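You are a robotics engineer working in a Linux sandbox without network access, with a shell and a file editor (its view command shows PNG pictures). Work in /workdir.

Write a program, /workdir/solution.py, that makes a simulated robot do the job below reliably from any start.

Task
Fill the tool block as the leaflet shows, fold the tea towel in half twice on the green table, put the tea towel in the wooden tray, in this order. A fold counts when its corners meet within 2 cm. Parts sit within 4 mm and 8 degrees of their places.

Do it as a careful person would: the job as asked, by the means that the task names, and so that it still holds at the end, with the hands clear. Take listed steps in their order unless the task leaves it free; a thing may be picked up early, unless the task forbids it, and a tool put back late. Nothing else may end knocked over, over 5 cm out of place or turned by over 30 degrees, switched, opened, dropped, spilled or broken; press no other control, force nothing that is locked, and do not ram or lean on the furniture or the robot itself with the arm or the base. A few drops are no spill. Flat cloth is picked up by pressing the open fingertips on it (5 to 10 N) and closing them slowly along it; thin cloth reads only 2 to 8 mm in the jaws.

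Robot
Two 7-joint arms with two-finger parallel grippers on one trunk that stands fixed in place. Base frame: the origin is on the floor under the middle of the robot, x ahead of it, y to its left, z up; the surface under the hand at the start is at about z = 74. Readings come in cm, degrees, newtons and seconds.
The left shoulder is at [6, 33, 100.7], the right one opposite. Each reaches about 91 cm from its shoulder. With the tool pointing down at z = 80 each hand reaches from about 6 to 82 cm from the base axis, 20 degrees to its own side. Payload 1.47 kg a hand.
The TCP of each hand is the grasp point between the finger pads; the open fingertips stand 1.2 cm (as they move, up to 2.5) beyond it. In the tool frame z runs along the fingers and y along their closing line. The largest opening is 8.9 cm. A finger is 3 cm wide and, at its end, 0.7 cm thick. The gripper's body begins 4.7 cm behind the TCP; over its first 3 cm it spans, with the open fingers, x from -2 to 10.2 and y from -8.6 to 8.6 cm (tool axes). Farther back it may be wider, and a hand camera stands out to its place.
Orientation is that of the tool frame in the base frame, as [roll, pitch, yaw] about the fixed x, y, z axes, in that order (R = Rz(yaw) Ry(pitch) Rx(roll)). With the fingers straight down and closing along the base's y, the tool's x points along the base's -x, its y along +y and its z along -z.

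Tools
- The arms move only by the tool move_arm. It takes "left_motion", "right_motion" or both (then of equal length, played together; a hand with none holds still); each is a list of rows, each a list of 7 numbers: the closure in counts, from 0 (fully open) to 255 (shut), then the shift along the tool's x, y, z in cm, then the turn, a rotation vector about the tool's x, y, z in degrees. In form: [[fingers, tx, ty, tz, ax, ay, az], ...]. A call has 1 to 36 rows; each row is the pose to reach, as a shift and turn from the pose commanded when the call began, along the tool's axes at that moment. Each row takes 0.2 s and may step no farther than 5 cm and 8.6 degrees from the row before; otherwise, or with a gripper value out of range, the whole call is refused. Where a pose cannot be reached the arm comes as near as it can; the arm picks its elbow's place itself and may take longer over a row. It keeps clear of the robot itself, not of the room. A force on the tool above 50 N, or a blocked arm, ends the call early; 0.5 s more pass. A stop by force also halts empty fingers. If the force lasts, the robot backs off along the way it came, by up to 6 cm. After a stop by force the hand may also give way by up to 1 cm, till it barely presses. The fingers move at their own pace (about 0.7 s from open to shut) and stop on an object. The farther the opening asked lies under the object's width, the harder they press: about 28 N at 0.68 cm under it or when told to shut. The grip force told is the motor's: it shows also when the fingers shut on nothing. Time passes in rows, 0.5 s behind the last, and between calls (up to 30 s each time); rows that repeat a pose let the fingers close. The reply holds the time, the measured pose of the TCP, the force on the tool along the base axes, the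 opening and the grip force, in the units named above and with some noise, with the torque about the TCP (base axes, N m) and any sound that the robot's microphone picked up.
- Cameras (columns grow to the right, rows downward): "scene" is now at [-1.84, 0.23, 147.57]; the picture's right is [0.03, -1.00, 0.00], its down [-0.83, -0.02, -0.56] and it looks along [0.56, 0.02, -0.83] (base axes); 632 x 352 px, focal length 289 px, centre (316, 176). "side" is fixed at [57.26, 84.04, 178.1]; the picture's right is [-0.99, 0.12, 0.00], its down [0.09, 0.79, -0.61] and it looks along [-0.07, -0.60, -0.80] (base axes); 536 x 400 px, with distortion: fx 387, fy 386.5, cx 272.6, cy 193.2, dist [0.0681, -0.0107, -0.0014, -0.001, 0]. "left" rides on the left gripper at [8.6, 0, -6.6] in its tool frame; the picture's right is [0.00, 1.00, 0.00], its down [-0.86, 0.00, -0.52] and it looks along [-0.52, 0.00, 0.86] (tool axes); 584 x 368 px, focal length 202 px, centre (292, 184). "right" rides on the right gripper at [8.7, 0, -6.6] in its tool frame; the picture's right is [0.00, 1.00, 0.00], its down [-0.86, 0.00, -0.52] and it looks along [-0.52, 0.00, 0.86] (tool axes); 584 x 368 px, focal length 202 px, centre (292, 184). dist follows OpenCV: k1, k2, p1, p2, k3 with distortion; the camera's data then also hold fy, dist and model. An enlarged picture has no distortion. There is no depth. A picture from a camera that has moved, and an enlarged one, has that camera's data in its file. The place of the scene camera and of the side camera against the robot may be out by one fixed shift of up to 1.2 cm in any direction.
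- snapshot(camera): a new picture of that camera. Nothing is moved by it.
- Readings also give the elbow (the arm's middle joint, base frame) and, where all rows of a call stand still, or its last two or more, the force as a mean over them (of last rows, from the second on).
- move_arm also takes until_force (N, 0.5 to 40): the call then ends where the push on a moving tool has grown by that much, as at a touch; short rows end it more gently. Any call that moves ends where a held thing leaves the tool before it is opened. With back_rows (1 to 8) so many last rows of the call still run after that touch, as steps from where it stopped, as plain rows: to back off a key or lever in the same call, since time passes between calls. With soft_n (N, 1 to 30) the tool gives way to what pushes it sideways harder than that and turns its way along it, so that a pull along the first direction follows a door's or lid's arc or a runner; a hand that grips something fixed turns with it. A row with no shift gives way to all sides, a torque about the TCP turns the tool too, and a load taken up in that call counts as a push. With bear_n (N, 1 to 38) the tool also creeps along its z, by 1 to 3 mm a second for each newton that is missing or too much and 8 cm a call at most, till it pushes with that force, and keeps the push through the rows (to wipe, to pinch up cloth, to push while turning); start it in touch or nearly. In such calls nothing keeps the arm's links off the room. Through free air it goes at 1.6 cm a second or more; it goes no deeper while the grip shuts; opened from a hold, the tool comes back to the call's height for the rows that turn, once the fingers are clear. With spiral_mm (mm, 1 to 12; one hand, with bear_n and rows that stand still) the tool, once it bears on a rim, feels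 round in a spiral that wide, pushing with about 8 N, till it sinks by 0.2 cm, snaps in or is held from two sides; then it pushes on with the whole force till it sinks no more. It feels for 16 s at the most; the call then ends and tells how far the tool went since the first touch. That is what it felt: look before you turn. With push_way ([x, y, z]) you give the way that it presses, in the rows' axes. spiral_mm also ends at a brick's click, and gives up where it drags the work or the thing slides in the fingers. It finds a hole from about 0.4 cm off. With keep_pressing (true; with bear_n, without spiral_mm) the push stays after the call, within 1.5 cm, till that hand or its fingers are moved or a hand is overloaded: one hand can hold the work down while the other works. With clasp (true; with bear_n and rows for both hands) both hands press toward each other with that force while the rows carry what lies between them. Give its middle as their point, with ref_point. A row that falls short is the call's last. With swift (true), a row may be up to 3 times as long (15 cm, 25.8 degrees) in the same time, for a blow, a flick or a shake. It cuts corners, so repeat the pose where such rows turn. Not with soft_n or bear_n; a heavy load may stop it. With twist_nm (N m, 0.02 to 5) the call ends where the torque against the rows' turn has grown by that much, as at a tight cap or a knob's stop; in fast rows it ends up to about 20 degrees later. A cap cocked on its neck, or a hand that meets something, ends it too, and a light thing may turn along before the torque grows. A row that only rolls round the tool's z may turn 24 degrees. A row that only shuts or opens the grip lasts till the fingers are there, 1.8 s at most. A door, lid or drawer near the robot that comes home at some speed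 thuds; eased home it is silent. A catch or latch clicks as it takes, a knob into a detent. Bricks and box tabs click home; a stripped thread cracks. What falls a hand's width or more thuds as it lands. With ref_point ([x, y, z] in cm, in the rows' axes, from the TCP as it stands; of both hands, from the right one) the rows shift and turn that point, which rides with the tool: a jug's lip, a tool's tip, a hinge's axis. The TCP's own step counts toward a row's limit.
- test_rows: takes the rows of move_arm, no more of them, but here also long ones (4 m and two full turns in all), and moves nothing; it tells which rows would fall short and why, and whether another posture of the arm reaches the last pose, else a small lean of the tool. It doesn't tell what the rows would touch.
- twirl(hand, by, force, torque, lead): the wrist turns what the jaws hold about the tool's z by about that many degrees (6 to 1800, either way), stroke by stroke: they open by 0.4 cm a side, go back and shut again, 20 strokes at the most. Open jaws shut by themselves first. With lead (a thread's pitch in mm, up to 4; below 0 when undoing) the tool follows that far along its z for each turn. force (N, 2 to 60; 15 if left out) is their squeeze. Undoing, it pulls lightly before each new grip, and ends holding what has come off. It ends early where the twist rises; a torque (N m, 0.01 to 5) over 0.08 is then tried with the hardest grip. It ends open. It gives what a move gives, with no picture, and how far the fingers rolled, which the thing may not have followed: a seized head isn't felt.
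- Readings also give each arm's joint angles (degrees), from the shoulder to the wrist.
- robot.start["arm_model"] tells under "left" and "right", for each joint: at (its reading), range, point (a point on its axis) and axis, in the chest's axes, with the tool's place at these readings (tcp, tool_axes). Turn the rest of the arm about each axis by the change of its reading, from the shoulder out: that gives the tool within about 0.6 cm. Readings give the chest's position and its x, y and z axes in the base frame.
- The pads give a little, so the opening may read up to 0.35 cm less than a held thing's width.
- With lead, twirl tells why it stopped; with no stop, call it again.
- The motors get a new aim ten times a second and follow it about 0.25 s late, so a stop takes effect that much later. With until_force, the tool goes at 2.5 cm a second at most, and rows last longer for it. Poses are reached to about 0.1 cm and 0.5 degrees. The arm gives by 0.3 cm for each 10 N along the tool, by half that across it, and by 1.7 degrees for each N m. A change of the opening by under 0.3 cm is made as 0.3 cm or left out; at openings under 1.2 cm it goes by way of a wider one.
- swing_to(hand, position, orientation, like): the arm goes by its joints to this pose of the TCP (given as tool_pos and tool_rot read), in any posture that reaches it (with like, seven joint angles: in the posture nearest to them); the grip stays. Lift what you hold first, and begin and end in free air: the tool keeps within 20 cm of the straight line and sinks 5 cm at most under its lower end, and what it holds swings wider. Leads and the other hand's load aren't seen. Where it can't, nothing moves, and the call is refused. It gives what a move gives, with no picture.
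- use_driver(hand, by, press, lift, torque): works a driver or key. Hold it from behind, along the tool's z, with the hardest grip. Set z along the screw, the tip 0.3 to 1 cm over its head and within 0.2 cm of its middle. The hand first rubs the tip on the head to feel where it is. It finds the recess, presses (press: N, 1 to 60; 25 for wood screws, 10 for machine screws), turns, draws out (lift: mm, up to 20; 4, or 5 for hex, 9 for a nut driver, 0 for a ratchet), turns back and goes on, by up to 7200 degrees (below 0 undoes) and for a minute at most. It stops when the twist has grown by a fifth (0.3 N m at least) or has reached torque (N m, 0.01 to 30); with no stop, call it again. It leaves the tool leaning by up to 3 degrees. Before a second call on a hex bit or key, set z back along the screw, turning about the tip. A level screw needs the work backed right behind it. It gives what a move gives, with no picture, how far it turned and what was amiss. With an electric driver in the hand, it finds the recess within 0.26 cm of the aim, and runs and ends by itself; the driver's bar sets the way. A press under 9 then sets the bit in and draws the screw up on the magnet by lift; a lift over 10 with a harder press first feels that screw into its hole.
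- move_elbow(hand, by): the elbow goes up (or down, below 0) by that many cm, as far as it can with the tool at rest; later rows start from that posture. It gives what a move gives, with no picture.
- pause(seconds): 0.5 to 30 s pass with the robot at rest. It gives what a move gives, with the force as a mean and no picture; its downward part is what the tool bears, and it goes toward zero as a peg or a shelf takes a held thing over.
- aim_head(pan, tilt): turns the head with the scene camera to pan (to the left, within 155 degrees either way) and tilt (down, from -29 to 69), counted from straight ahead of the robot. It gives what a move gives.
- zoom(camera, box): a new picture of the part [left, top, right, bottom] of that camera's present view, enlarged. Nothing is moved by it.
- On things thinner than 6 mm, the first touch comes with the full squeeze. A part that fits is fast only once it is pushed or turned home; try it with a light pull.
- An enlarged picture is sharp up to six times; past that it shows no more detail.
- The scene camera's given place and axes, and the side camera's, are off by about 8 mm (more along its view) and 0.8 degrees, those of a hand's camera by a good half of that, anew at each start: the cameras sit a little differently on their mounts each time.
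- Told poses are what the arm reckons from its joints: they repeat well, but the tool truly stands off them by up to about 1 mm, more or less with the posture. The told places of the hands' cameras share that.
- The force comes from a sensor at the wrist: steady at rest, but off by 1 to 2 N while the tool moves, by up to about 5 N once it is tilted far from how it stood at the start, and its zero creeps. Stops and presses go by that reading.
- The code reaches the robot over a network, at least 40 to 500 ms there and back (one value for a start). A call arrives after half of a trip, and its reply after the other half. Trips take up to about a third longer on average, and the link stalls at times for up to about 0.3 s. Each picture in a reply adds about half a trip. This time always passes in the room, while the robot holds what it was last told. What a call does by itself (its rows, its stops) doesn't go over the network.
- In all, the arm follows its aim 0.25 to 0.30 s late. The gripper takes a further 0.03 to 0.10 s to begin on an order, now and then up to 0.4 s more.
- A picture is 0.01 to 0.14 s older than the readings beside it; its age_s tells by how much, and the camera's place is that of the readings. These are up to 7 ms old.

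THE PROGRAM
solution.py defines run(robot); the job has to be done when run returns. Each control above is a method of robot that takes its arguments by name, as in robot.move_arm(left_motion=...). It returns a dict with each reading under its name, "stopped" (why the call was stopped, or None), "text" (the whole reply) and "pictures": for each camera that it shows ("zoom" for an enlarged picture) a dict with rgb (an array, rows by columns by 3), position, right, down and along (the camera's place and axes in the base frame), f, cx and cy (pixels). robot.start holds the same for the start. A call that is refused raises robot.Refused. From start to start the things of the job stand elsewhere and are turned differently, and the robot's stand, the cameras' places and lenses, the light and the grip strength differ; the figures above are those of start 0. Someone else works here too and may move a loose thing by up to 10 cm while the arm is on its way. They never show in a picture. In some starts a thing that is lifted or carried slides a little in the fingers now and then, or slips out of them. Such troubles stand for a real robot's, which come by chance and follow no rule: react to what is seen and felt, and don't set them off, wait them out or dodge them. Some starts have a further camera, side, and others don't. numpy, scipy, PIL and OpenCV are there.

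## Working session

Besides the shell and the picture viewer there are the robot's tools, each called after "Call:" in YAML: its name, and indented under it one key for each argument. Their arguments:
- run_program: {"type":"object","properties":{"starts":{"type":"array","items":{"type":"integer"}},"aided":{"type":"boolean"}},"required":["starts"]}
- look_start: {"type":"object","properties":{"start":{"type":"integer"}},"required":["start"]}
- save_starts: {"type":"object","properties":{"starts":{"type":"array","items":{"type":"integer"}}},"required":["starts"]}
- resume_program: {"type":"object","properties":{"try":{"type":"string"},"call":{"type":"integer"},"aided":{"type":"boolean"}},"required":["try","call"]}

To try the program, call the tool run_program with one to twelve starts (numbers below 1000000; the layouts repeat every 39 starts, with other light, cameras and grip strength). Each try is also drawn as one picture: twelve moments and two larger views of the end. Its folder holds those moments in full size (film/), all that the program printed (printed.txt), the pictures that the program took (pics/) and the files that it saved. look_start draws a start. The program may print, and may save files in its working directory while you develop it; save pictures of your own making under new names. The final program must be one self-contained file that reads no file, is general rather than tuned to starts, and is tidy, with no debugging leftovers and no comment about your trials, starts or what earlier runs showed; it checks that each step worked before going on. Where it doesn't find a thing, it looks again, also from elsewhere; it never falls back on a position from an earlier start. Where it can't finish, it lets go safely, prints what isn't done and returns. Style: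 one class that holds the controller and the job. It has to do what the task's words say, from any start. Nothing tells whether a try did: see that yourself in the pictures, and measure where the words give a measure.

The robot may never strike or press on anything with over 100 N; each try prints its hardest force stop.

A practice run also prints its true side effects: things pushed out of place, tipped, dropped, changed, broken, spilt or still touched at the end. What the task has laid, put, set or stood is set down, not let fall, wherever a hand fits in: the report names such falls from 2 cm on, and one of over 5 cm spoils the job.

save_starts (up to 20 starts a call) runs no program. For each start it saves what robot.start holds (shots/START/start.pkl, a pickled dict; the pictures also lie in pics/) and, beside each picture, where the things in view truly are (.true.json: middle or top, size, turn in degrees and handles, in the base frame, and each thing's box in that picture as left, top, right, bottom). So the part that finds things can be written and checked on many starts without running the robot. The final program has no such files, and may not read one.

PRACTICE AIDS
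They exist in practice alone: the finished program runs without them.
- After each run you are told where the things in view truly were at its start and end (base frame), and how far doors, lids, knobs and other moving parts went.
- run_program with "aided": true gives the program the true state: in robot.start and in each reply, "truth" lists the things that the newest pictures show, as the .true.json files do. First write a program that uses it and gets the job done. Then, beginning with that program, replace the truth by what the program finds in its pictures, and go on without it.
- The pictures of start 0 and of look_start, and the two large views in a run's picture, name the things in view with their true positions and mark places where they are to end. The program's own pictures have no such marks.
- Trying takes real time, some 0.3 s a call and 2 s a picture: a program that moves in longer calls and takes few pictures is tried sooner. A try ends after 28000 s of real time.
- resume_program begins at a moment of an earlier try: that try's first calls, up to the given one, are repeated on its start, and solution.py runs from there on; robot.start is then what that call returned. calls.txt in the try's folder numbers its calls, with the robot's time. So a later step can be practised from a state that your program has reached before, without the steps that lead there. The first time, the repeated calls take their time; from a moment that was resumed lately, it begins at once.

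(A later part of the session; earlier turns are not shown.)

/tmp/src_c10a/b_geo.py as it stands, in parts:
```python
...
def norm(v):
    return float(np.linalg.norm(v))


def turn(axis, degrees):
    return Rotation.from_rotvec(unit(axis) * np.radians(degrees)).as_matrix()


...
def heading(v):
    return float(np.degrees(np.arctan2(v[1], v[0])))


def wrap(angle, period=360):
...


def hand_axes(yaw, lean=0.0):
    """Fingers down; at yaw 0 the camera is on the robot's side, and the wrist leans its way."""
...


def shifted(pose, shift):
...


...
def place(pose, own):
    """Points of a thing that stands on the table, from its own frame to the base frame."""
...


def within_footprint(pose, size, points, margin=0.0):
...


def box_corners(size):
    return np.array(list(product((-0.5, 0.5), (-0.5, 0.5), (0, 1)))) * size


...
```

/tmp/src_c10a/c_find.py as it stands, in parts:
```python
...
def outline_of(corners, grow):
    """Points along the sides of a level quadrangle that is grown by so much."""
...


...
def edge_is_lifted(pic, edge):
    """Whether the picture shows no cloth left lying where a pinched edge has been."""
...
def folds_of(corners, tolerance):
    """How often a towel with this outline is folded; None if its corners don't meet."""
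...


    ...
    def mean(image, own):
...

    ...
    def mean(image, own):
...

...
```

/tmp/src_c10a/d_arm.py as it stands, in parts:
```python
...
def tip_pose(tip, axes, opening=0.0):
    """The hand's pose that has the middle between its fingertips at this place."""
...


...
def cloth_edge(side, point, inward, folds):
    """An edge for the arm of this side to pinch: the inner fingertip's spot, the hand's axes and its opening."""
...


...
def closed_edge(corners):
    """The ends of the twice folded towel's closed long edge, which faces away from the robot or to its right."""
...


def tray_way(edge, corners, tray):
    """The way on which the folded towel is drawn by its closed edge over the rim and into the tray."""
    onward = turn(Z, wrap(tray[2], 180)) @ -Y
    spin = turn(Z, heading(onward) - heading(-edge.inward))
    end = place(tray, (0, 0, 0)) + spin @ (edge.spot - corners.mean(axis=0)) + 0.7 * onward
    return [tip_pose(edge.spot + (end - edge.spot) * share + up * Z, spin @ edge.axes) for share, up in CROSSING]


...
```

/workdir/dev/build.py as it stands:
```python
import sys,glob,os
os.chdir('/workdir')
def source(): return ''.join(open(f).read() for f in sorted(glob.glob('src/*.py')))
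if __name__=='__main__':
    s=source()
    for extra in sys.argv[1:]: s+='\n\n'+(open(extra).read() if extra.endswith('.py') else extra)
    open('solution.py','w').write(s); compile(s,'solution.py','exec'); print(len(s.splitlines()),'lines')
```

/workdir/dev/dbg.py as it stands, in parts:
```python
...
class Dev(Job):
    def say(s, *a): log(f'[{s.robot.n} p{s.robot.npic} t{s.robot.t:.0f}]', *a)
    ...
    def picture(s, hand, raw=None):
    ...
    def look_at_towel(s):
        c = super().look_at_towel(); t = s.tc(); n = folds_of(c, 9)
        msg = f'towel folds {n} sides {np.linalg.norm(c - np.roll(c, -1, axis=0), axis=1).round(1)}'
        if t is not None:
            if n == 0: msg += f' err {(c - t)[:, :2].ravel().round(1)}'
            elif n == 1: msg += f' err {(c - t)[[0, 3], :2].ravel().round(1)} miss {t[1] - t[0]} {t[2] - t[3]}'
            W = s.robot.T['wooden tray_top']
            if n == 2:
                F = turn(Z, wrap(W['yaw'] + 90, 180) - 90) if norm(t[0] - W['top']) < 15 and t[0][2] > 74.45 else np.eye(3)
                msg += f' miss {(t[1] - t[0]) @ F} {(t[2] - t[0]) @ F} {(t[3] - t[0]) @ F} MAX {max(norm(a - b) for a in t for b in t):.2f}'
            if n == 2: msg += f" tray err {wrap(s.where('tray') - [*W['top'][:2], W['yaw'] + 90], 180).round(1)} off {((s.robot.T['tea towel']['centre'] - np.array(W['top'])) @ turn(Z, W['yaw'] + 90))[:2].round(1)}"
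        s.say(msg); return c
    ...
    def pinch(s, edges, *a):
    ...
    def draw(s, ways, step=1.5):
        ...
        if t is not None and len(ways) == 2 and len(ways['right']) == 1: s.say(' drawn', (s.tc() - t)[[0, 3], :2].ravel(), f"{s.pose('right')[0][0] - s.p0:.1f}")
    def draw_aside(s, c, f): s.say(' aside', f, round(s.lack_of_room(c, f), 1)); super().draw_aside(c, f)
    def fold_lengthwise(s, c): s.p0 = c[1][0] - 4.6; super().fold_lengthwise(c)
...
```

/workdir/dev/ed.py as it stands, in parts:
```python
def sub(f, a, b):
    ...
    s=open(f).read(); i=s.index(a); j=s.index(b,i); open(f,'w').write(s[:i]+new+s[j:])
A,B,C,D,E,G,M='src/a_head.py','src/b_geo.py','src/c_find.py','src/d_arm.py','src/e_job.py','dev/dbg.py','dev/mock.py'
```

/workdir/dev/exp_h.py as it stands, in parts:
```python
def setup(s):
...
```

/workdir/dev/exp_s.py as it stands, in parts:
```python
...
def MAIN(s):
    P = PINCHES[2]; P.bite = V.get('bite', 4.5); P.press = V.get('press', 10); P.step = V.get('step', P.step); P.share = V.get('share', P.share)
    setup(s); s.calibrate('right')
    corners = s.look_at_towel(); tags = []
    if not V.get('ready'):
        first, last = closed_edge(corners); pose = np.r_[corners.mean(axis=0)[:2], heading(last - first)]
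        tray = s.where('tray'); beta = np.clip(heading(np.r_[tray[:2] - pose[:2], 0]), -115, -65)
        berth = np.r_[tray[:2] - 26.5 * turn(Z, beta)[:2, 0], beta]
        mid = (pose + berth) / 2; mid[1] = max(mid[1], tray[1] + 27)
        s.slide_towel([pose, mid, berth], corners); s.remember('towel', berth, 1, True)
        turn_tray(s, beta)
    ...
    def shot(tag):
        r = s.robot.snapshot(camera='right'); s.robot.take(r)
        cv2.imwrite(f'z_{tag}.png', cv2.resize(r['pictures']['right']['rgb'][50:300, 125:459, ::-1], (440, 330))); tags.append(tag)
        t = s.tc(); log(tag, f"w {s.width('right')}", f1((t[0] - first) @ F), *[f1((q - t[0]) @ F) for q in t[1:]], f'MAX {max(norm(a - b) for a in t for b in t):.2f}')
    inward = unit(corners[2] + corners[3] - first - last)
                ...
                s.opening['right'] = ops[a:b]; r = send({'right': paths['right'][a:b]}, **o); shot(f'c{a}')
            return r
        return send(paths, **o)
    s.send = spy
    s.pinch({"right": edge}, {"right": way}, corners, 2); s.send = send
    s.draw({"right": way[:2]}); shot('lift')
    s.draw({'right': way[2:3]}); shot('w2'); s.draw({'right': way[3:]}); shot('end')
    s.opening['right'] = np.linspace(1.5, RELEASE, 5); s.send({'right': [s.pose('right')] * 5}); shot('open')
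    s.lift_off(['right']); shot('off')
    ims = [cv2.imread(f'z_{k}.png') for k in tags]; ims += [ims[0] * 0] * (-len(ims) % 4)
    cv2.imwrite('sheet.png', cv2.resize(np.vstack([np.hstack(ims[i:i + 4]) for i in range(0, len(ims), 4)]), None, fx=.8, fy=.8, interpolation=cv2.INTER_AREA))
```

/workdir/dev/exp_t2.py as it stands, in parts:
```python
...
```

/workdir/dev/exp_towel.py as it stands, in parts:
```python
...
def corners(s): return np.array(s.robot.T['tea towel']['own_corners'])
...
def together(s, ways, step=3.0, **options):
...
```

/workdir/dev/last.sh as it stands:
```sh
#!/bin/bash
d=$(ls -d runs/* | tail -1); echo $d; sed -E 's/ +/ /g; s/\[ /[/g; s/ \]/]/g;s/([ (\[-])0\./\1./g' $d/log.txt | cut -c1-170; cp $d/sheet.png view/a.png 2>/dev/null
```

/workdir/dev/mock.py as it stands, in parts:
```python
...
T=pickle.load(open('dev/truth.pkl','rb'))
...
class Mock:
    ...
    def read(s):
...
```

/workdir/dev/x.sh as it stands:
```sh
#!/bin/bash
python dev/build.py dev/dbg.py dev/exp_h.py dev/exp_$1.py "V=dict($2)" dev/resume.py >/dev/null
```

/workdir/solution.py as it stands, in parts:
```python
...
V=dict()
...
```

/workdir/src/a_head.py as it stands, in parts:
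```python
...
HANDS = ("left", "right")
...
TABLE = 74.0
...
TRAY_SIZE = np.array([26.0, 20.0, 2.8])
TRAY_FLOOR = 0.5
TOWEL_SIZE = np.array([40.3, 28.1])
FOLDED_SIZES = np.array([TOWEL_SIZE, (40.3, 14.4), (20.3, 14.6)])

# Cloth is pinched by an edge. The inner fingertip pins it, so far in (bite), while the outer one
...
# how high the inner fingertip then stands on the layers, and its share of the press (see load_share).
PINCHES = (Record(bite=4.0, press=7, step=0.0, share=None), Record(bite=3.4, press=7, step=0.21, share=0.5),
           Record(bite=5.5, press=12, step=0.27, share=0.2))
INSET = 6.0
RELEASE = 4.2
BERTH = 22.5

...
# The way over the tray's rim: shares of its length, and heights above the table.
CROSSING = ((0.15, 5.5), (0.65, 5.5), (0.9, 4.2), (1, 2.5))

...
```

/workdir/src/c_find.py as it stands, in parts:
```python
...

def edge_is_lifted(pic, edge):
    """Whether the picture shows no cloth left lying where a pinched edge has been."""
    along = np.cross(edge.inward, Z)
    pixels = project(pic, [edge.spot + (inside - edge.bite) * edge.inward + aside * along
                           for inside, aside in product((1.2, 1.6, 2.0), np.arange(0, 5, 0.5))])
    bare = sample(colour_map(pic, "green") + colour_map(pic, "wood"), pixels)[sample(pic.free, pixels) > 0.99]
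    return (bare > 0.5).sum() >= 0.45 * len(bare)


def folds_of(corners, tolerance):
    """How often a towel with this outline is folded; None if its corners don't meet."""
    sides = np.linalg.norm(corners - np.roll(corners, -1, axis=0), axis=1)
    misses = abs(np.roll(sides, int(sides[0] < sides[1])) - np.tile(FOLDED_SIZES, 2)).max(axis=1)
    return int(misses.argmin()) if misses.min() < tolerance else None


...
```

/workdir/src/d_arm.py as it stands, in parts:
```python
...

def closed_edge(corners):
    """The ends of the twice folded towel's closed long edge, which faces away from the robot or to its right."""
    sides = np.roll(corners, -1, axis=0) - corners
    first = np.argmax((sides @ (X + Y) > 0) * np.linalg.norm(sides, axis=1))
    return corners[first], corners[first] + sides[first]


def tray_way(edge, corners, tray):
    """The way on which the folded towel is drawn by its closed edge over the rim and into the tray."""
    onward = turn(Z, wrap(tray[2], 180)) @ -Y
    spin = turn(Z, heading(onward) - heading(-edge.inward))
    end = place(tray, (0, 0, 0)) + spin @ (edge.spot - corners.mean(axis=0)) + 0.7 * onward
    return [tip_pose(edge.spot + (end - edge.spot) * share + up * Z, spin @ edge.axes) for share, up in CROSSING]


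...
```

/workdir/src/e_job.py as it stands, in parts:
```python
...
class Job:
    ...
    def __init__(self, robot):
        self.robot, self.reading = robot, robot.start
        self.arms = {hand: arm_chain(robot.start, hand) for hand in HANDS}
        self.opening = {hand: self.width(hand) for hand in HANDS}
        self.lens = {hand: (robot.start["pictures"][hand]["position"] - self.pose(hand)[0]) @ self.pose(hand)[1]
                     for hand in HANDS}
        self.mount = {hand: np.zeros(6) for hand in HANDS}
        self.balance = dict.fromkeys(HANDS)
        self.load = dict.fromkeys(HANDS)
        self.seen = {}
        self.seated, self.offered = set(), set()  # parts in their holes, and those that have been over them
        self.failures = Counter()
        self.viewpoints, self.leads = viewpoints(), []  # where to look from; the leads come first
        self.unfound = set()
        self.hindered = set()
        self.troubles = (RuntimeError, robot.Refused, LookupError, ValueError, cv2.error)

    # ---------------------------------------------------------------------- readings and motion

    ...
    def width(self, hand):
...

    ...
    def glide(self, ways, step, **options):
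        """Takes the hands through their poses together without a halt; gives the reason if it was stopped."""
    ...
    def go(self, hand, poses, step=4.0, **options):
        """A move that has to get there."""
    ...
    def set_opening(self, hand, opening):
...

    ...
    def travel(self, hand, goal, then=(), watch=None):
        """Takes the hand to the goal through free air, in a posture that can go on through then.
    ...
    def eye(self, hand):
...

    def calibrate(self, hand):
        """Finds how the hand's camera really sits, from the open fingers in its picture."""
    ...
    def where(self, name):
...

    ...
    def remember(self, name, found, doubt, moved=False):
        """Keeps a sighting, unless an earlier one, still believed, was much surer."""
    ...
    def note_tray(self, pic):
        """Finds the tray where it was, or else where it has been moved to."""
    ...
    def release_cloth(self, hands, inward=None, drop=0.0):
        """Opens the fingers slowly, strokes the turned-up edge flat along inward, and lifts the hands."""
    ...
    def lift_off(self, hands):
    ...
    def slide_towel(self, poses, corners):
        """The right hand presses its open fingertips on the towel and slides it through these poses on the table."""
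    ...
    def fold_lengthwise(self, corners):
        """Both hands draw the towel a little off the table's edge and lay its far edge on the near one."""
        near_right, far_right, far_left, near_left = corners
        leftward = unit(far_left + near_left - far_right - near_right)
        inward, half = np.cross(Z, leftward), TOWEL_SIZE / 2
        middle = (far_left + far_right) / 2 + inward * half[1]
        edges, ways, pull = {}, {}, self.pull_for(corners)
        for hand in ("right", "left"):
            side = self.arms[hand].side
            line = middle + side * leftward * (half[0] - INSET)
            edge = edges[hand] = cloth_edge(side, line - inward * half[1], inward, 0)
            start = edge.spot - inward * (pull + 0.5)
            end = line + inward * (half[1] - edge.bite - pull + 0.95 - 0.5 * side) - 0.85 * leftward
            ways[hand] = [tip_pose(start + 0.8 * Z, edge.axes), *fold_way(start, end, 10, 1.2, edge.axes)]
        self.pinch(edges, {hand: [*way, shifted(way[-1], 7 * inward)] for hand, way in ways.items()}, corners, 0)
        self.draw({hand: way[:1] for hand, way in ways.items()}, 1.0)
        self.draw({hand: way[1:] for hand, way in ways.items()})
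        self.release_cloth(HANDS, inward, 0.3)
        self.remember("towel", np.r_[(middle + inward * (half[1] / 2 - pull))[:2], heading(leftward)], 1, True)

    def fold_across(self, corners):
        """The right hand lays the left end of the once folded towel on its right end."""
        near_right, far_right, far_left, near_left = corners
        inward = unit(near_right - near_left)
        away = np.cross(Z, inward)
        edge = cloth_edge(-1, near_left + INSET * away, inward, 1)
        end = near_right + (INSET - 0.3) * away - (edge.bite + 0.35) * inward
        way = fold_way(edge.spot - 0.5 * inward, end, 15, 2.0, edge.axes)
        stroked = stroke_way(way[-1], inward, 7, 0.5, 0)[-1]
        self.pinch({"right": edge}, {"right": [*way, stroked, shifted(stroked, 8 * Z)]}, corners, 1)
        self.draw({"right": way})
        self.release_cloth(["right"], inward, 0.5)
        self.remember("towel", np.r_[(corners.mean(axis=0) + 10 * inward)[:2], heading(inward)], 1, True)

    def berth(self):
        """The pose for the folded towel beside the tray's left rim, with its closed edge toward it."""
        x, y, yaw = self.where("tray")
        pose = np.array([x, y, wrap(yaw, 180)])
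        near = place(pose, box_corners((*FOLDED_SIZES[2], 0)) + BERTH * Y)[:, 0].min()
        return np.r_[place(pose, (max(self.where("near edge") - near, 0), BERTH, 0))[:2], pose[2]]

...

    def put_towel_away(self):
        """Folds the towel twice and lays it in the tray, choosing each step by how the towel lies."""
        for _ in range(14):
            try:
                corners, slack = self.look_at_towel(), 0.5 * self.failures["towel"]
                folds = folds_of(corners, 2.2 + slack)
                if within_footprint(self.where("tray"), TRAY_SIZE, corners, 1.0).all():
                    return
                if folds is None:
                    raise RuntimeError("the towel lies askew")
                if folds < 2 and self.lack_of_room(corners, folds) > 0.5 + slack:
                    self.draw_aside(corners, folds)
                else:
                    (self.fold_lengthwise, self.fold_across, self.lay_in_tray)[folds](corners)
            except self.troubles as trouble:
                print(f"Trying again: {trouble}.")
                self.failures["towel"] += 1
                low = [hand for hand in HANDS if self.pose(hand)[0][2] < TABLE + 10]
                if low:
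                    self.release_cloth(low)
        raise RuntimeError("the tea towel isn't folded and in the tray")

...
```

View /workdir/view/a.png

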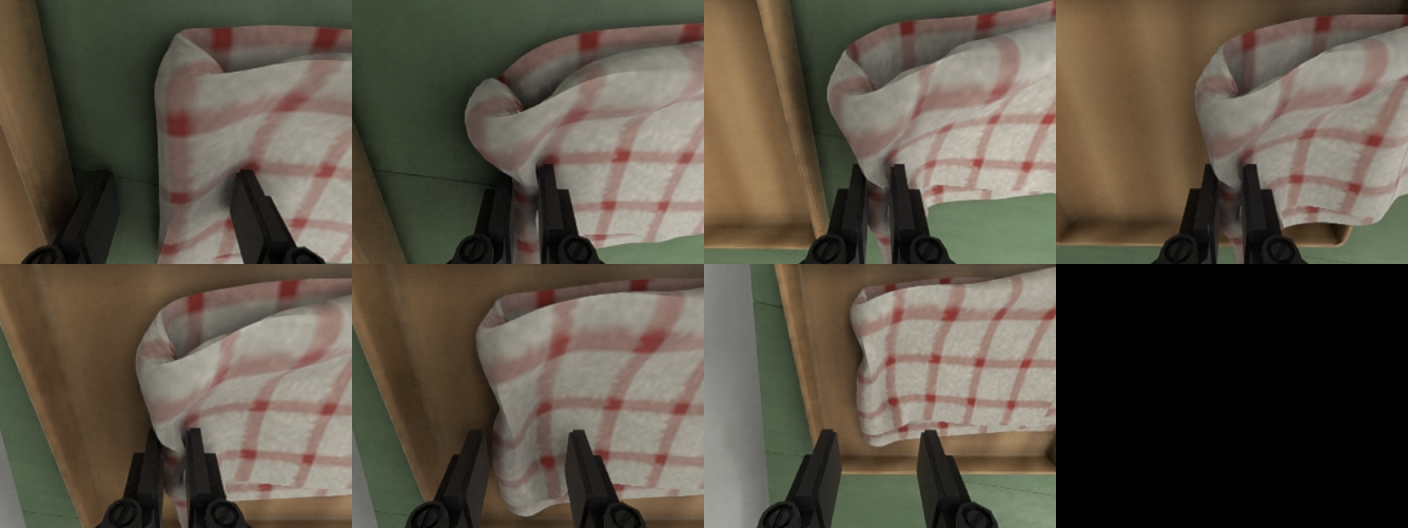

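```bash
cd /workdir; sed -n 52,62p runs/061_start19504/calls.txt | cut -c1-100; python - <<'E'
s=open('dev/exp_s.py').read()
s=s.replace("""f'MAX {max(norm(a - b) for a in t for b in t):.2f}')""","""f'MAX {max(norm(a - b) for a in t for b in t):.2f}', 'top', s.robot.T['tea towel'].get('top_z'))""")
s=s.replace("""    s.lift_off(['right']); shot('off')
""","""    s.lift_off(['right']); shot('off')
    s.set_opening('right', 0.0); c = place(tray, (0, 0, 0))
    s.go('right', [(c + 17 * Z - 2 * X, hand_axes(0))]); shot('above')
""")
open('dev/exp_s.py','w').write(s)
E
sh dev/x.sh s "ready=1,bite=3.0,press=7"
```

```text
52 119.0 s move_arm
53 123.2 s move_arm
54 124.5 s move_arm
55 126.0 s move_arm
56 127.3 s move_arm
57 131.0 s move_arm
58 131.2 s snapshot
59 133.4 s move_arm
60 139.6 s swing_to
61 142.2 s move_arm
62 142.4 s snapshot
```

Call:
resume_program:
  try: "061_start19504"
  call: 58
  aided: true

```text
start 19504: the program ran to its end; ended at 143 s after 9 calls; force stops 0; side effects: none; picture: runs/062_start19504/film.png
truly, at the start (base frame, cm): tool block middle [54.5, 37.8, 76.0], turned 87.0 degrees; little spade middle [34.8, 27.3, 74.7], turned -178.0 degrees; little rake middle [26.6, 23.7, 74.7], turned 172.0 degrees; little tamper middle [40.1, 21.5, 74.7], turned -173.0 degrees; little brush middle [31.1, 26.4, 74.7], turned -180.0 degrees; little dibber middle [45.2, 22.4, 74.7], turned -173.0 degrees; gravel vial middle [67.9, 1.4, 77.0], turned -177.0 degrees; sand vial middle [57.4, -9.7, 77.0], turned -55.0 degrees; charcoal vial middle [62.7, -11.6, 77.0], turned -173.0 degrees; chalk vial middle [59.9, 7.2, 77.0], turned 33.0 degrees; bark vial middle [61.5, -2.4, 77.0], turned -97.0 degrees; tea towel middle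 [37.3, -9.1, 74.1], its own corners [[23.1, -30.0, 74.1], [51.3, -29.3, 74.1], [50.8, 10.9, 74.1], [22.7, 10.3, 74.1]], 100% lying open; green table top [61.5, -5.0, 74.0], turned 90.0 degrees; wooden tray top [39.9, -47.5, 74.5], turned 107.0 degrees; tool block leaflet middle [76.2, 30.0, 87.3], turned -85.0 degrees; wooden tray middle [39.9, -47.5, 75.4], turned -73.0 degrees
truly, at the end (base frame, cm): tool block middle [54.5, 37.8, 76.0], turned 87.0 degrees; little spade middle [34.8, 27.3, 74.7], turned -178.0 degrees; little rake middle [26.6, 23.7, 74.7], turned 172.0 degrees; little tamper middle [40.1, 21.5, 74.7], turned -173.0 degrees; little brush middle [31.1, 26.4, 74.7], turned -180.0 degrees; little dibber middle [45.2, 22.4, 74.7], turned -173.0 degrees; gravel vial middle [67.9, 1.4, 77.0], turned -177.0 degrees; sand vial middle [57.4, -9.7, 77.0], turned -55.0 degrees; charcoal vial middle [62.7, -11.6, 77.0], turned -173.0 degrees; chalk vial middle [59.9, 7.2, 77.0], turned 33.0 degrees; bark vial middle [61.5, -2.4, 77.0], turned -97.0 degrees; tea towel middle [34.6, -21.4, 74.5], its own corners [[38.2, -10.5, 74.1], [38.5, -11.0, 74.3], [38.3, -10.2, 74.9], [38.0, -10.4, 75.1]], 28% lying open; green table top [61.5, -5.0, 74.0], turned 90.0 degrees; wooden tray top [40.3, -47.6, 74.5], turned -168.0 degrees; folded yellow t-shirt middle [46.5, 71.8, 77.1], turned -89.0 degrees; folded yellow t-shirt middle [46.8, 72.2, 75.0], turned -91.0 degrees
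```

```bash
cd /workdir; bash dev/last.sh; sh dev/x.sh s "ready=1,bite=6.0,press=10"
```

```text
runs/062_start19504
[6 p3 t137] towel folds 2 sides [14.9 20.2 14.3 21.] miss [.3 -.5 .2] [.1 .3 .8] [-.2 .1 1.] MAX 1.12 tray err [. . 1.] off [-26.8 -.1]
[8 p3 t143] swing right [-2. 1. 2. -. 1. -. -1.]
[8 p3 t143] pinch [] [4.48]
Traceback (most recent call last):
 File "solution.py", line 2203, in run
 MAIN(job)
 ~~~~^^^^^
 File "solution.py", line 2291, in MAIN
 s.pinch({"right": edge}, {"right": way}, corners, 2); s.send = send
 ~~~~~~~^^^^^^^^^^^^^^^^^^^^^^^^^^^^^^^^^^^^^^^^^^^^^
 File "solution.py", line 2193, in pinch
 try: super().pinch(edges, *a)
 ~~~~~~~~~~~~~^^^^^^^^^^^
 File "solution.py", line 1869, in pinch
 self.travel(hand, shifted(down, 8 * Z), [down, *onward[hand]])
 ~~~~~~~~~~~^^^^^^^^^^^^^^^^^^^^^^^^^^^^^^^^^^^^^^^^^^^^^^^^^^^
 File "solution.py", line 1268, in travel
 raise RuntimeError(f"the {hand} hand has no clear way")
RuntimeError: the right hand has no clear way

[8 p3 t143] END real 15 cpu 7
```

View /workdir/view/a.png

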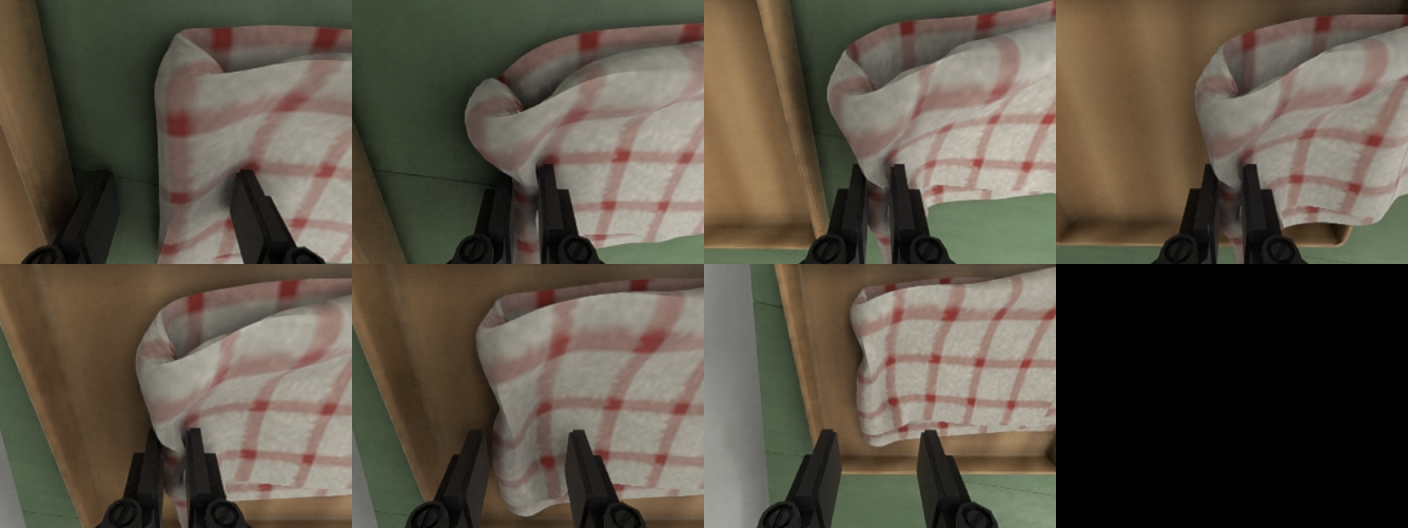

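```bash
cd /workdir; sed -i "s/    setup(s); s.calibrate('right')/    setup(s); s.calibrate('right'); s.seen['right edge'].place -= 3/" dev/exp_s.py; sh dev/x.sh s "ready=1,bite=3.0,press=7"
```

```text
(no output)
```

Call:
resume_program:
  try: "061_start19504"
  call: 58
  aided: true

```text
start 19504: the program ran to its end; ended at 186 s after 31 calls; force stops 0; side effects: none; picture: runs/063_start19504/film.png
truly, at the start (base frame, cm): tool block middle [54.5, 37.8, 76.0], turned 87.0 degrees; little spade middle [34.8, 27.3, 74.7], turned -178.0 degrees; little rake middle [26.6, 23.7, 74.7], turned 172.0 degrees; little tamper middle [40.1, 21.5, 74.7], turned -173.0 degrees; little brush middle [31.1, 26.4, 74.7], turned -180.0 degrees; little dibber middle [45.2, 22.4, 74.7], turned -173.0 degrees; gravel vial middle [67.9, 1.4, 77.0], turned -177.0 degrees; sand vial middle [57.4, -9.7, 77.0], turned -55.0 degrees; charcoal vial middle [62.7, -11.6, 77.0], turned -173.0 degrees; chalk vial middle [59.9, 7.2, 77.0], turned 33.0 degrees; bark vial middle [61.5, -2.4, 77.0], turned -97.0 degrees; tea towel middle [37.3, -9.1, 74.1], its own corners [[23.1, -30.0, 74.1], [51.3, -29.3, 74.1], [50.8, 10.9, 74.1], [22.7, 10.3, 74.1]], 100% lying open; green table top [61.5, -5.0, 74.0], turned 90.0 degrees; wooden tray top [39.9, -47.5, 74.5], turned 107.0 degrees; tool block leaflet middle [76.2, 30.0, 87.3], turned -85.0 degrees; wooden tray middle [39.9, -47.5, 75.4], turned -73.0 degrees
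truly, at the end (base frame, cm): tool block middle [54.5, 37.8, 76.0], turned 87.0 degrees; little spade middle [34.8, 27.3, 74.7], turned -178.0 degrees; little rake middle [26.6, 23.7, 74.7], turned 172.0 degrees; little tamper middle [40.1, 21.5, 74.7], turned -173.0 degrees; little brush middle [31.1, 26.4, 74.7], turned -180.0 degrees; little dibber middle [45.2, 22.4, 74.7], turned -173.0 degrees; gravel vial middle [67.9, 1.4, 77.0], turned -177.0 degrees; sand vial middle [57.4, -9.7, 77.0], turned -55.0 degrees; charcoal vial middle [62.7, -11.6, 77.0], turned -173.0 degrees; chalk vial middle [59.9, 7.2, 77.0], turned 33.0 degrees; bark vial middle [61.5, -2.4, 77.0], turned -97.0 degrees; tea towel middle [40.0, -47.7, 74.9], its own corners [[44.7, -36.7, 74.6], [44.7, -36.9, 74.8], [44.2, -36.9, 75.0], [43.8, -37.5, 75.3]], 27% lying open; green table top [61.5, -5.0, 74.0], turned 90.0 degrees; wooden tray top [40.3, -47.6, 74.5], turned -168.0 degrees; wooden tray middle [40.3, -47.6, 75.4], turned 12.0 degrees; folded yellow t-shirt middle [46.5, 71.8, 77.1], turned -89.0 degrees
```

```bash
cd /workdir; bash dev/last.sh; cp view/a.png view/b.png; sh dev/x.sh s "ready=1,bite=6.0,press=10"
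```

```text
runs/063_start19504
[6 p3 t137] towel folds 2 sides [14.9 20.2 14.2 20.9] miss [.3 -.5 .2] [.1 .3 .8] [-.2 .1 1.] MAX 1.12 tray err [. . 1.] off [-26.8 -.1]
[8 p3 t146] swing right [-3. 2. 1. -. 2. 2. -2.]
pressed w 4.52 (-20.3 12.4 .1) (.6 .2 .2) (-.3 .2 .8) (-.1 -.2 1.0) MAX 1.12 top 76.5
c0 w .76 (-20.1 12.5 .1) (.4 .1 .2) (-.4 .1 .7) (.2 -.1 .9) MAX .96 top 76.5
[17 p6 t169] pinch [.8, .18] [.76]
lift w .6 (-16.3 12.5 .1) (.6 .2 .2) (-.1 .1 .4) (.6 -.2 1.0) MAX 1.17 top 80.9
w2 w .6 (-.9 13.3 .1) (.4 .1 .2) (.1 -.3 .3) (.6 -.9 .7) MAX 1.27 top 81.1
end w .6 (6.7 12.8 .6) (.3 -.1 .2) (.1 -.5 .4) (.7 -1.1 .7) MAX 1.45 top 78.3
open w 4.2 (6.7 12.8 .6) (.2 -.0 .2) (.1 -.5 .4) (.6 -1.1 .7) MAX 1.39 top 77.0
off w 4.2 (6.7 12.8 .6) (.2 -.0 .2) (.1 -.5 .4) (.6 -1.1 .7) MAX 1.39 top 77.0
above w .0 (6.7 12.8 .6) (.2 -.0 .2) (.1 -.5 .4) (.6 -1.1 .7) MAX 1.39 top 77.0
[30 p12 t186] END real 140 cpu 3
```

Call:
resume_program:
  try: "061_start19504"
  call: 58
  aided: true

```text
start 19504: the program ran to its end; ended at 174 s after 29 calls; force stops 0; side effects: none; picture: runs/064_start19504/film.png
truly, at the start (base frame, cm): tool block middle [54.5, 37.8, 76.0], turned 87.0 degrees; little spade middle [34.8, 27.3, 74.7], turned -178.0 degrees; little rake middle [26.6, 23.7, 74.7], turned 172.0 degrees; little tamper middle [40.1, 21.5, 74.7], turned -173.0 degrees; little brush middle [31.1, 26.4, 74.7], turned -180.0 degrees; little dibber middle [45.2, 22.4, 74.7], turned -173.0 degrees; gravel vial middle [67.9, 1.4, 77.0], turned -177.0 degrees; sand vial middle [57.4, -9.7, 77.0], turned -55.0 degrees; charcoal vial middle [62.7, -11.6, 77.0], turned -173.0 degrees; chalk vial middle [59.9, 7.2, 77.0], turned 33.0 degrees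; bark vial middle [61.5, -2.4, 77.0], turned -97.0 degrees; tea towel middle [37.3, -9.1, 74.1], its own corners [[23.1, -30.0, 74.1], [51.3, -29.3, 74.1], [50.8, 10.9, 74.1], [22.7, 10.3, 74.1]], 100% lying open; green table top [61.5, -5.0, 74.0], turned 90.0 degrees; wooden tray top [39.9, -47.5, 74.5], turned 107.0 degrees; tool block leaflet middle [76.2, 30.0, 87.3], turned -85.0 degrees; wooden tray middle [39.9, -47.5, 75.4], turned -73.0 degrees
truly, at the end (base frame, cm): tool block middle [54.5, 37.8, 76.0], turned 87.0 degrees; little spade middle [34.8, 27.3, 74.7], turned -178.0 degrees; little rake middle [26.6, 23.7, 74.7], turned 172.0 degrees; little tamper middle [40.1, 21.5, 74.7], turned -173.0 degrees; little brush middle [31.1, 26.4, 74.7], turned -180.0 degrees; little dibber middle [45.2, 22.4, 74.7], turned -173.0 degrees; gravel vial middle [67.9, 1.4, 77.0], turned -177.0 degrees; sand vial middle [57.4, -9.7, 77.0], turned -55.0 degrees; charcoal vial middle [62.7, -11.6, 77.0], turned -173.0 degrees; chalk vial middle [59.9, 7.2, 77.0], turned 33.0 degrees; bark vial middle [61.5, -2.4, 77.0], turned -97.0 degrees; tea towel middle [40.1, -47.3, 75.1], its own corners [[44.9, -36.5, 74.6], [45.0, -37.1, 74.8], [45.0, -36.7, 74.9], [44.4, -37.3, 75.3]], 26% lying open; green table top [61.5, -5.0, 74.0], turned 90.0 degrees; wooden tray top [40.3, -47.6, 74.5], turned -168.0 degrees; wooden tray middle [40.3, -47.6, 75.4], turned 12.0 degrees; folded yellow t-shirt middle [46.5, 71.8, 77.1], turned -89.0 degrees
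```

```bash
cd /workdir; bash dev/last.sh; python -c "
import cv2,numpy as np
cv2.imwrite('view/a.png',cv2.resize(np.vstack([cv2.imread('view/b.png'),cv2.imread('view/a.png')]),None,fx=.85,fy=.85,interpolation=cv2.INTER_AREA))"
```

```text
runs/064_start19504
[6 p3 t137] towel folds 2 sides [14.9 20.2 14.2 20.9] miss [.3 -.5 .2] [.1 .3 .8] [-.2 .1 1.] MAX 1.12 tray err [. . 1.] off [-26.8 -.1]
[8 p3 t145] swing right [2. 2. -1. . -1. -1. 1.]
pressed w 7.64 (-20.3 12.4 .1) (.6 .2 .2) (-.3 .2 .8) (-.1 -.2 1.0) MAX 1.12 top 76.5
c0 w .52 (-20.1 12.5 .1) (.6 .2 .2) (-.3 .2 .7) (.2 -.3 1.0) MAX 1.06 top 78.2
[15 p6 t158] pinch [.43] [.52]
lift w .48 (-16.1 13.2 .1) (.6 .2 .2) (-.2 .3 .4) (.2 -.3 1.0) MAX 1.06 top 83.0
w2 w .48 (-1.5 13.4 .1) (.5 -.0 .1) (-.1 .1 .2) (.3 -.5 .5) MAX .77 top 83.3
end w .48 (6.6 13.1 .6) (.6 -.0 .2) (.2 .1 .3) (.7 -.7 .7) MAX 1.17 top 80.3
open w 4.24 (6.6 13.1 .6) (.6 -.0 .2) (.2 .1 .3) (.7 -.7 .7) MAX 1.17 top 79.0
off w 4.24 (6.6 13.1 .6) (.6 -.0 .2) (.2 .1 .3) (.7 -.7 .7) MAX 1.17 top 78.0
above w .0 (6.6 13.1 .6) (.6 -.0 .2) (.2 .1 .3) (.7 -.7 .7) MAX 1.17 top 78.0
[28 p12 t174] END real 113 cpu 2
```

View /workdir/view/a.png

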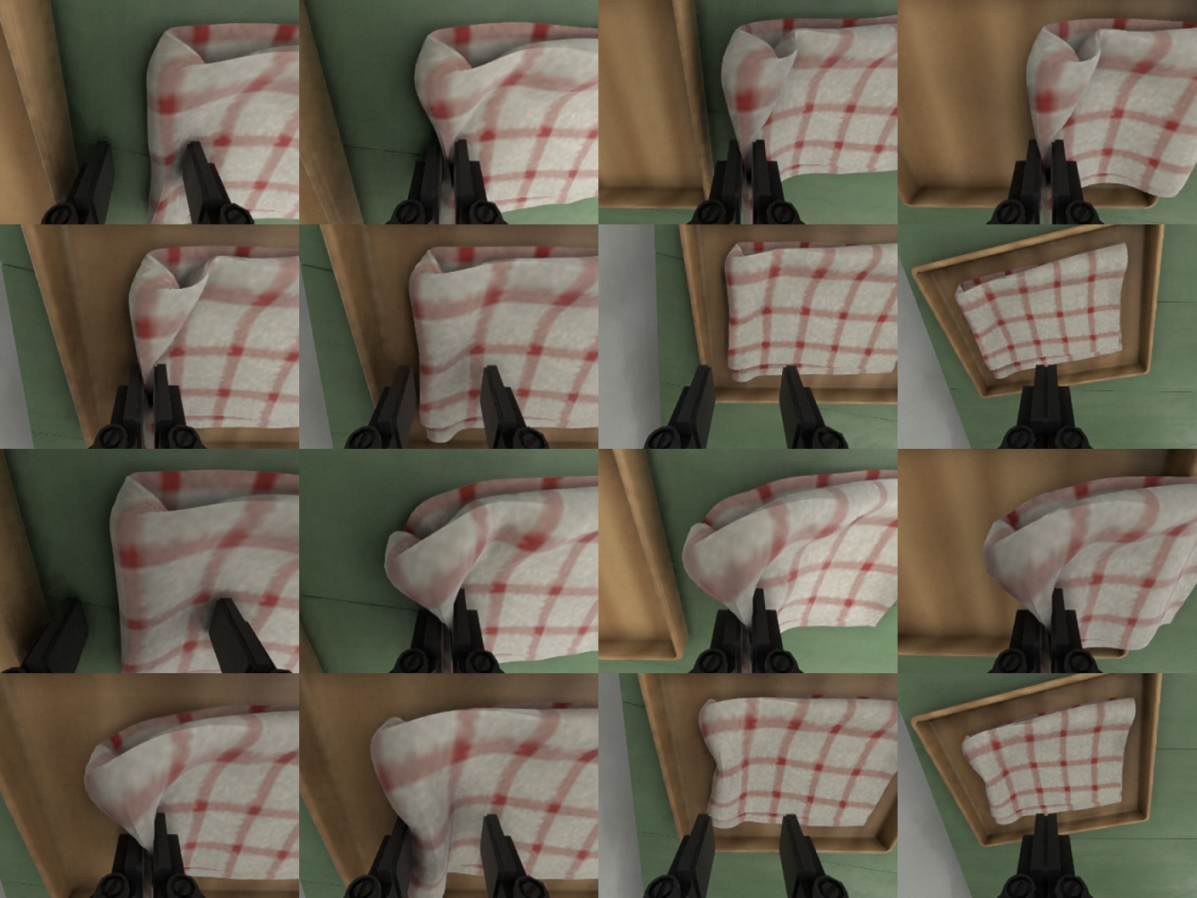

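```bash
cd /workdir; cp -r src /tmp/src_c11a; cat dev/ed.py; cat > /tmp/e1.py <<'E'
exec(open('dev/ed.py').read())
sub(A, '''Record(bite=3.4, press=7, step=0.21, share=0.5),
           Record(bite=5.5, press=12, step=0.27, share=0.2))''', '''Record(bite=4.0, press=7, step=0.21, share=0.5),
           Record(bite=3.0, press=7, step=0.33, share=0.3))''')
sub(A, 'BERTH = 22.5', 'BERTH = 27.5')
sub(A, 'CROSSING = ((0.15, 5.5),', 'CROSSING = ((0.03, 3), (0.12, 5.5),')
sub(A, 'TRAY_FLOOR = 0.5\n', 'TRAY_FLOOR = 0.5\nTRAY_WALL = 0.8\nTRAY_GRIP = np.array([0, 9.6, 1.7])\n')
sub(E, "pull + 0.95 - 0.5 * side) - 0.85 * leftward", "pull + 0.9 - 0.2 * side) - 0.5 * leftward")
sub(E, "(INSET - 0.3) * away - (edge.bite + 0.35) * inward", "(INSET - 0.2) * away - (edge.bite - 0.3) * inward")
sub(E, """        self.release_cloth(["right"], inward, 0.5)
""", """        self.release_cloth(["right"], inward, 0.5)
        self.spine = heading(-inward)
""")
sub(E, """        self.hindered = set()
""", """        self.hindered = set()
        self.spine = 90.0  # where the towel's second fold faces
        self.tray_moved = np.zeros(3)
""")
s = open(E).read()
a, b = s.index("    def berth(self):"), s.index("    def put_towel_away(self):")
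s = s[:a] + '''    def move_tray(self, change):
        """The right hand takes the tray by a long wall and slides it, changing its pose by so much."""
        def way(tray):
            poses = np.linspace(tray, tray + change, 9)
            return [tip_pose(place(pose, TRAY_GRIP), hand_axes(pose[2]), TRAY_WALL) for pose in poses]

        self.opening["right"] = opening = TRAY_WALL + 1.8
        tray = self.tray_pose()
        self.travel("right", shifted(way(tray)[0], 10 * Z), way(tray))
        self.note_tray(self.picture("right"))
        if norm(way(self.tray_pose())[0][0] - way(tray)[0][0]) > 2:
            raise RuntimeError("the tray isn't where it was seen")
        tray = self.tray_pose()
        grip, *onward = way(tray)
        self.go("right", [shifted(grip, 2.5 * Z)], 3.0)
        self.go("right", [grip], 0.5, until_force=8)
        self.set_opening("right", 0.0)
        if abs(self.width("right") - TRAY_WALL) > 0.45:
            raise RuntimeError("the fingers missed the tray's wall")
        stopped = self.glide({"right": onward}, 1.0)
        position, axes = self.pose("right")
        spin = wrap(heading(-axes[:, 0]) - tray[2])
        reached = np.r_[(position - turn(Z, tray[2] + spin) @ TRAY_GRIP)[:2], tray[2] + spin]
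        self.tray_moved += reached - tray
        self.remember("tray", reached, 100, True)
        self.set_opening("right", opening)
        self.lift_off(["right"])
        if stopped:
            raise RuntimeError(f"the tray didn't come along ({stopped})")

    def tray_pose(self):
        """The tray's pose, with its y toward the long wall that faces left or, once it is turned, the robot."""
        x, y, yaw = self.where("tray")
        return np.array([x, y, wrap(yaw - 45, 180) + 45])

    def bring_to_berth(self, corners, pose, berth):
        """Slides the folded towel from its pose to its berth, turning it where it has room for that."""
        beside = berth + 3.5 * Y
        clear = pose + Y * max(beside[1] - pose[1], 0)
        self.slide_towel([pose, clear, (clear + beside) / 2, beside, berth], corners)
        self.spine = berth[2]
        self.remember("towel", berth, 1, True)

    def lay_in_tray(self, corners):
        """The next step toward the towel in the tray: the towel is drawn in by its second fold, which holds all
        layers together. For that it is slid to the tray's left, and the tray is turned endwise to it."""
        pose, length = folded_pose(corners, self.spine)
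        self.spine, tray = pose[2], self.tray_pose()
        station = np.array([tray[0], max(tray[1], self.where("right edge") + 19), 90])
        berth = station + (0, BERTH, -180)
        if not within_footprint(tray, TRAY_SIZE, outline_of(corners, -1)).any():
            if not is_near(pose, berth, (2.0, 1.3, 7)):
                return self.bring_to_berth(corners, pose, berth)
            if not is_near(tray, station, (1, 1.5, 5)):
                return self.move_tray(station - tray)
        middle = place(pose, X * length / 2)
        edge = cloth_edge(1, middle + Z * TRAY_FLOOR * within_footprint(tray, TRAY_SIZE, middle), turn(Z, pose[2]) @ -X, 2)
        self.pinch({"right": edge}, {"right": tray_way(edge, corners, tray)}, corners, 2)
        self.draw({"right": tray_way(edge, corners, tray)[:2]})
        self.note_tray(self.picture("right"))
        self.draw({"right": tray_way(edge, corners, self.tray_pose())[2:]})
        self.release_cloth(["right"])
        self.remember("towel", self.where("tray"), 1, True)

''' + s[b:]
s = s.replace("""                if within_footprint(self.where("tray"), TRAY_SIZE, corners, 1.0).all():
                    return
                if folds is None:
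                    raise RuntimeError("the towel lies askew")
                if folds < 2""", """                if within_footprint(self.where("tray"), TRAY_SIZE, corners, 1.0).all():
                    if is_near(self.tray_moved, 0, (1.5, 1.5, 5)):
                        return
                    self.move_tray(-self.tray_moved)
                elif folds is None:
                    raise RuntimeError("the towel lies askew")
                elif folds < 2""").replace("for _ in range(14):", "for _ in range(20):")
open(E, 'w').write(s)
s = open(D).read()
a, b = s.index("def closed_edge(corners):"), s.index("def tray_way(")
s = s[:a] + '''def folded_pose(corners, spine):
    """The pose of the twice folded towel, with its x toward the second fold, which faces about spine; and its length."""
    along = max((corners[1] + corners[2] - corners[0] - corners[3]) / 2,
                (corners[2] + corners[3] - corners[0] - corners[1]) / 2, key=norm)
    return np.r_[corners.mean(axis=0)[:2], spine + wrap(heading(along) - spine, 180)], norm(along)


''' + s[b:]
s = s.replace("drawn by its closed edge over", "drawn by its second fold over").replace("onward = turn(Z, wrap(tray[2], 180)) @ -Y", "onward = turn(Z, tray[2]) @ -X")
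open(D, 'w').write(s)
s = open(C).read()
a, b = s.index("def edge_is_lifted("), s.index("def folds_of(")
open(C, 'w').write(s[:a] + s[b:])
sub(B, "def box_corners(size):", '''def is_near(pose, other, tolerances):
    return (abs(pose - other) < tolerances).all()


def box_corners(size):''')
s = open('dev/dbg.py').read()
s = s.replace("""F = turn(Z, wrap(W['yaw'] + 90, 180) - 90) if norm(t[0] - W['top']) < 15 and t[0][2] > 74.45 else np.eye(3)""",
"""d = t[0] - s.robot.T['tea towel']['centre']; F = turn(Z, heading(d) + 126)""")
s = s.replace("""            if n == 2: msg += f" tray err""", """            if n == 2: msg += f" top {s.robot.T['tea towel'].get('top_z', 0) - TABLE:.1f} tray err""")
s = s.replace("    def draw_aside(", "    def move_tray(s, c): s.robot.busy = ('wooden tray',); s.say(' tray', c.round(1)); super().move_tray(c)\n    def draw_aside(")
open('dev/dbg.py', 'w').write(s)
E
python /tmp/e1.py; sed -n 44,60p src/b_geo.py; cat dev/shift.py
```

```text
def sub(f, a, b):
    s=open(f).read(); assert s.count(a)==1,(f,s.count(a),a[:60]); open(f,'w').write(s.replace(a,b))
def between(f, a, b, new):
    s=open(f).read(); i=s.index(a); j=s.index(b,i); open(f,'w').write(s[:i]+new+s[j:])
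A,B,C,D,E,G,M='src/a_head.py','src/b_geo.py','src/c_find.py','src/d_arm.py','src/e_job.py','dev/dbg.py','dev/mock.py'
    return [(a[0] + (b[0] - a[0]) * t, cv2.Rodrigues(spin * t)[0] @ a[1])
            for t in np.arange(1, count + 1) / count]


def place(pose, own):
    """Points of a thing that stands on the table, from its own frame to the base frame."""
    return np.asarray(own, float) @ turn(Z, pose[2]).T + [pose[0], pose[1], TABLE]


def within_footprint(pose, size, points, margin=0.0):
    own = (np.asarray(points)[..., :2] - pose[:2]) @ turn(Z, pose[2])[:2, :2]
    return (abs(own) < size[:2] / 2 + margin).all(axis=-1)


def is_near(pose, other, tolerances):
    return (abs(pose - other) < tolerances).all()

import re,sys,glob,numpy as np
np.set_printoptions(precision=1,suppress=True,linewidth=200,floatmode='fixed')
for r in sys.argv[1:]:
  for d in sorted(glob.glob(f'runs/{r}_*')):
    L=open(d+'/log.txt').read().split('\n')
    F=[l for l in L if 'folds 2' in l and 'MAX' in l]
    P=[l for l in L if ' pinch' in l]
    if len(F)<2: continue
    def tri(l): return np.array([[float(x) for x in g.split()] for g in re.findall(r'\[([^\]]*)\]',l.split('miss')[1])[:3]])
    a,b=tri(F[0]),tri(F[-1])
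    print(d[5:], 'x',a[:,0],'->',b[:,0],' y',a[:,1],'->',b[:,1],'z',b[2,2],re.search(r'MAX (\S+)',F[0])[1],re.search(r'MAX (\S+)',F[-1])[1], P[-1].split('pinch')[1], 'n',len(P))
```

```bash
cd /workdir; cat > dev/exp_p.py <<'E'
def MAIN(s):
    for k, d in V.items():
        if k[0] == 'p': setattr(PINCHES[int(k[1])], k[2:], d)
    setup(s)
    for h in HANDS: s.calibrate(h)
    s.put_towel_away()
E
sh dev/x.sh p ""
```

```text
(no output)
```

Call:
resume_program:
  try: "057_start19502"
  call: 34
  aided: true

```text
start 19502: the program ran to its end; ended at 193 s after 60 calls; force stops 0; side effects: none; picture: runs/065_start19502/film.png
truly, at the start (base frame, cm): tool block middle [65.3, 22.3, 76.0], turned 103.0 degrees; little spade middle [45.7, 26.6, 74.7], turned -180.0 degrees; little rake middle [35.3, 26.4, 74.7], turned -177.0 degrees; little tamper middle [50.3, 22.1, 74.7], turned -178.0 degrees; little brush middle [41.5, 24.7, 74.7], turned 180.0 degrees; little dibber middle [54.3, 25.5, 74.7], turned 178.0 degrees; gravel vial middle [78.7, -5.7, 77.0], turned 32.0 degrees; sand vial middle [69.5, 1.7, 77.0], turned -156.0 degrees; charcoal vial middle [82.8, -12.8, 77.0], turned 34.0 degrees; chalk vial middle [68.8, -6.5, 77.0], turned -101.0 degrees; bark vial middle [73.6, -11.4, 77.0], turned -171.0 degrees; tea towel middle [50.3, -14.3, 74.1], its own corners [[35.9, -35.0, 74.1], [64.0, -34.7, 74.1], [64.1, 5.6, 74.1], [36.0, 5.3, 74.1]], 100% lying open; green table top [71.5, -10.0, 74.0], turned 90.0 degrees; wooden tray top [59.2, -47.8, 74.5], turned 91.0 degrees; wooden tray middle [59.2, -47.8, 75.4], turned -89.0 degrees
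truly, at the end (base frame, cm): tool block middle [65.3, 22.3, 76.0], turned 103.0 degrees; little spade middle [45.7, 26.6, 74.7], turned -180.0 degrees; little rake middle [35.3, 26.4, 74.7], turned -177.0 degrees; little tamper middle [50.3, 22.1, 74.7], turned -178.0 degrees; little brush middle [41.5, 24.7, 74.7], turned 180.0 degrees; little dibber middle [54.3, 25.5, 74.7], turned 178.0 degrees; gravel vial middle [78.7, -5.7, 77.0], turned 32.0 degrees; sand vial middle [69.5, 1.7, 77.0], turned -156.0 degrees; charcoal vial middle [82.8, -12.8, 77.0], turned 34.0 degrees; chalk vial middle [68.8, -6.5, 77.0], turned -101.0 degrees; bark vial middle [73.6, -11.4, 77.0], turned -171.0 degrees; tea towel middle [57.4, -46.4, 74.9], its own corners [[67.6, -53.0, 74.7], [67.3, -52.8, 74.8], [67.0, -52.9, 75.0], [66.4, -52.9, 75.8]], 26% lying open; green table top [71.5, -10.0, 74.0], turned 90.0 degrees; wooden tray top [58.8, -47.1, 74.5], turned 93.0 degrees; wooden tray middle [58.8, -47.1, 75.4], turned -87.0 degrees; folded yellow t-shirt middle [56.5, 66.8, 77.1], turned -89.0 degrees
```

```bash
cd /workdir; bash dev/last.sh
```

```text
runs/065_start19502
[8 p4 t90] towel folds 2 sides [14.1 20.1 14.3 20.3] miss [.11 .5 .2] [-.7 -.09 .3] [-.59 .81 1.4] MAX 1.72 top 2.2 tray err [. . .] off [15.7 -22.7]
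 [15] stopped: stopped in row 3 (right hand): the held thing left the tool; the commanded pose is now the measured one
[19 p5 t117] swing right [-1. 2. . . 1. -1. -1.]
[21 p6 t119] towel folds 2 sides [15. 20.3 14.5 20.] miss [.13 .39 .2] [-.71 -.05 .3] [-.64 .85 1.3] MAX 1.68 top 2.3 tray err [-.2 .2 1.] off [-.5 -28.]
[21 p6 t119] tray [. . 88.]
[23 p6 t128] swing right [1. 2. -. . -1. -1. 1.]
[34 p8 t148] towel folds 2 sides [14.8 20.3 14.8 20.] miss [.13 .39 .2] [-.71 -.05 .3] [-.64 .85 1.3] MAX 1.68 top 2.3 tray err [-.1 -. -.2] off [-26.8 .8]
[39 p9 t158] pinch [.05] [.85]
[47 p11 t173] towel folds 2 sides [14. 19.5 13.8 19.5] miss [.2 .3 .1] [.1 .6 .3] [.19 1.2 1.1] MAX 1.64 top 2.7 tray err [-.1 .2 -.2] off [1.4 -.8]
[47 p11 t173] tray [-.1 . -87.8]
[58 p13 t193] towel folds 2 sides [19. 13.5 19.3 13.8] miss [.22 .29 .1] [.13 .59 .3] [.16 1.19 1.1] MAX 1.63 top 2.7 tray err [-.3 .2 -.3] off [1.4 -.8]
[58 p13 t193] END real 223 cpu 6
```

```bash
cd /workdir; sed -i 's/+ 0.7 \* onward/+ 0.2 * onward/' src/d_arm.py; python dev/build.py dev/dbg.py dev/exp_t2.py
```

```text
2249 lines
```

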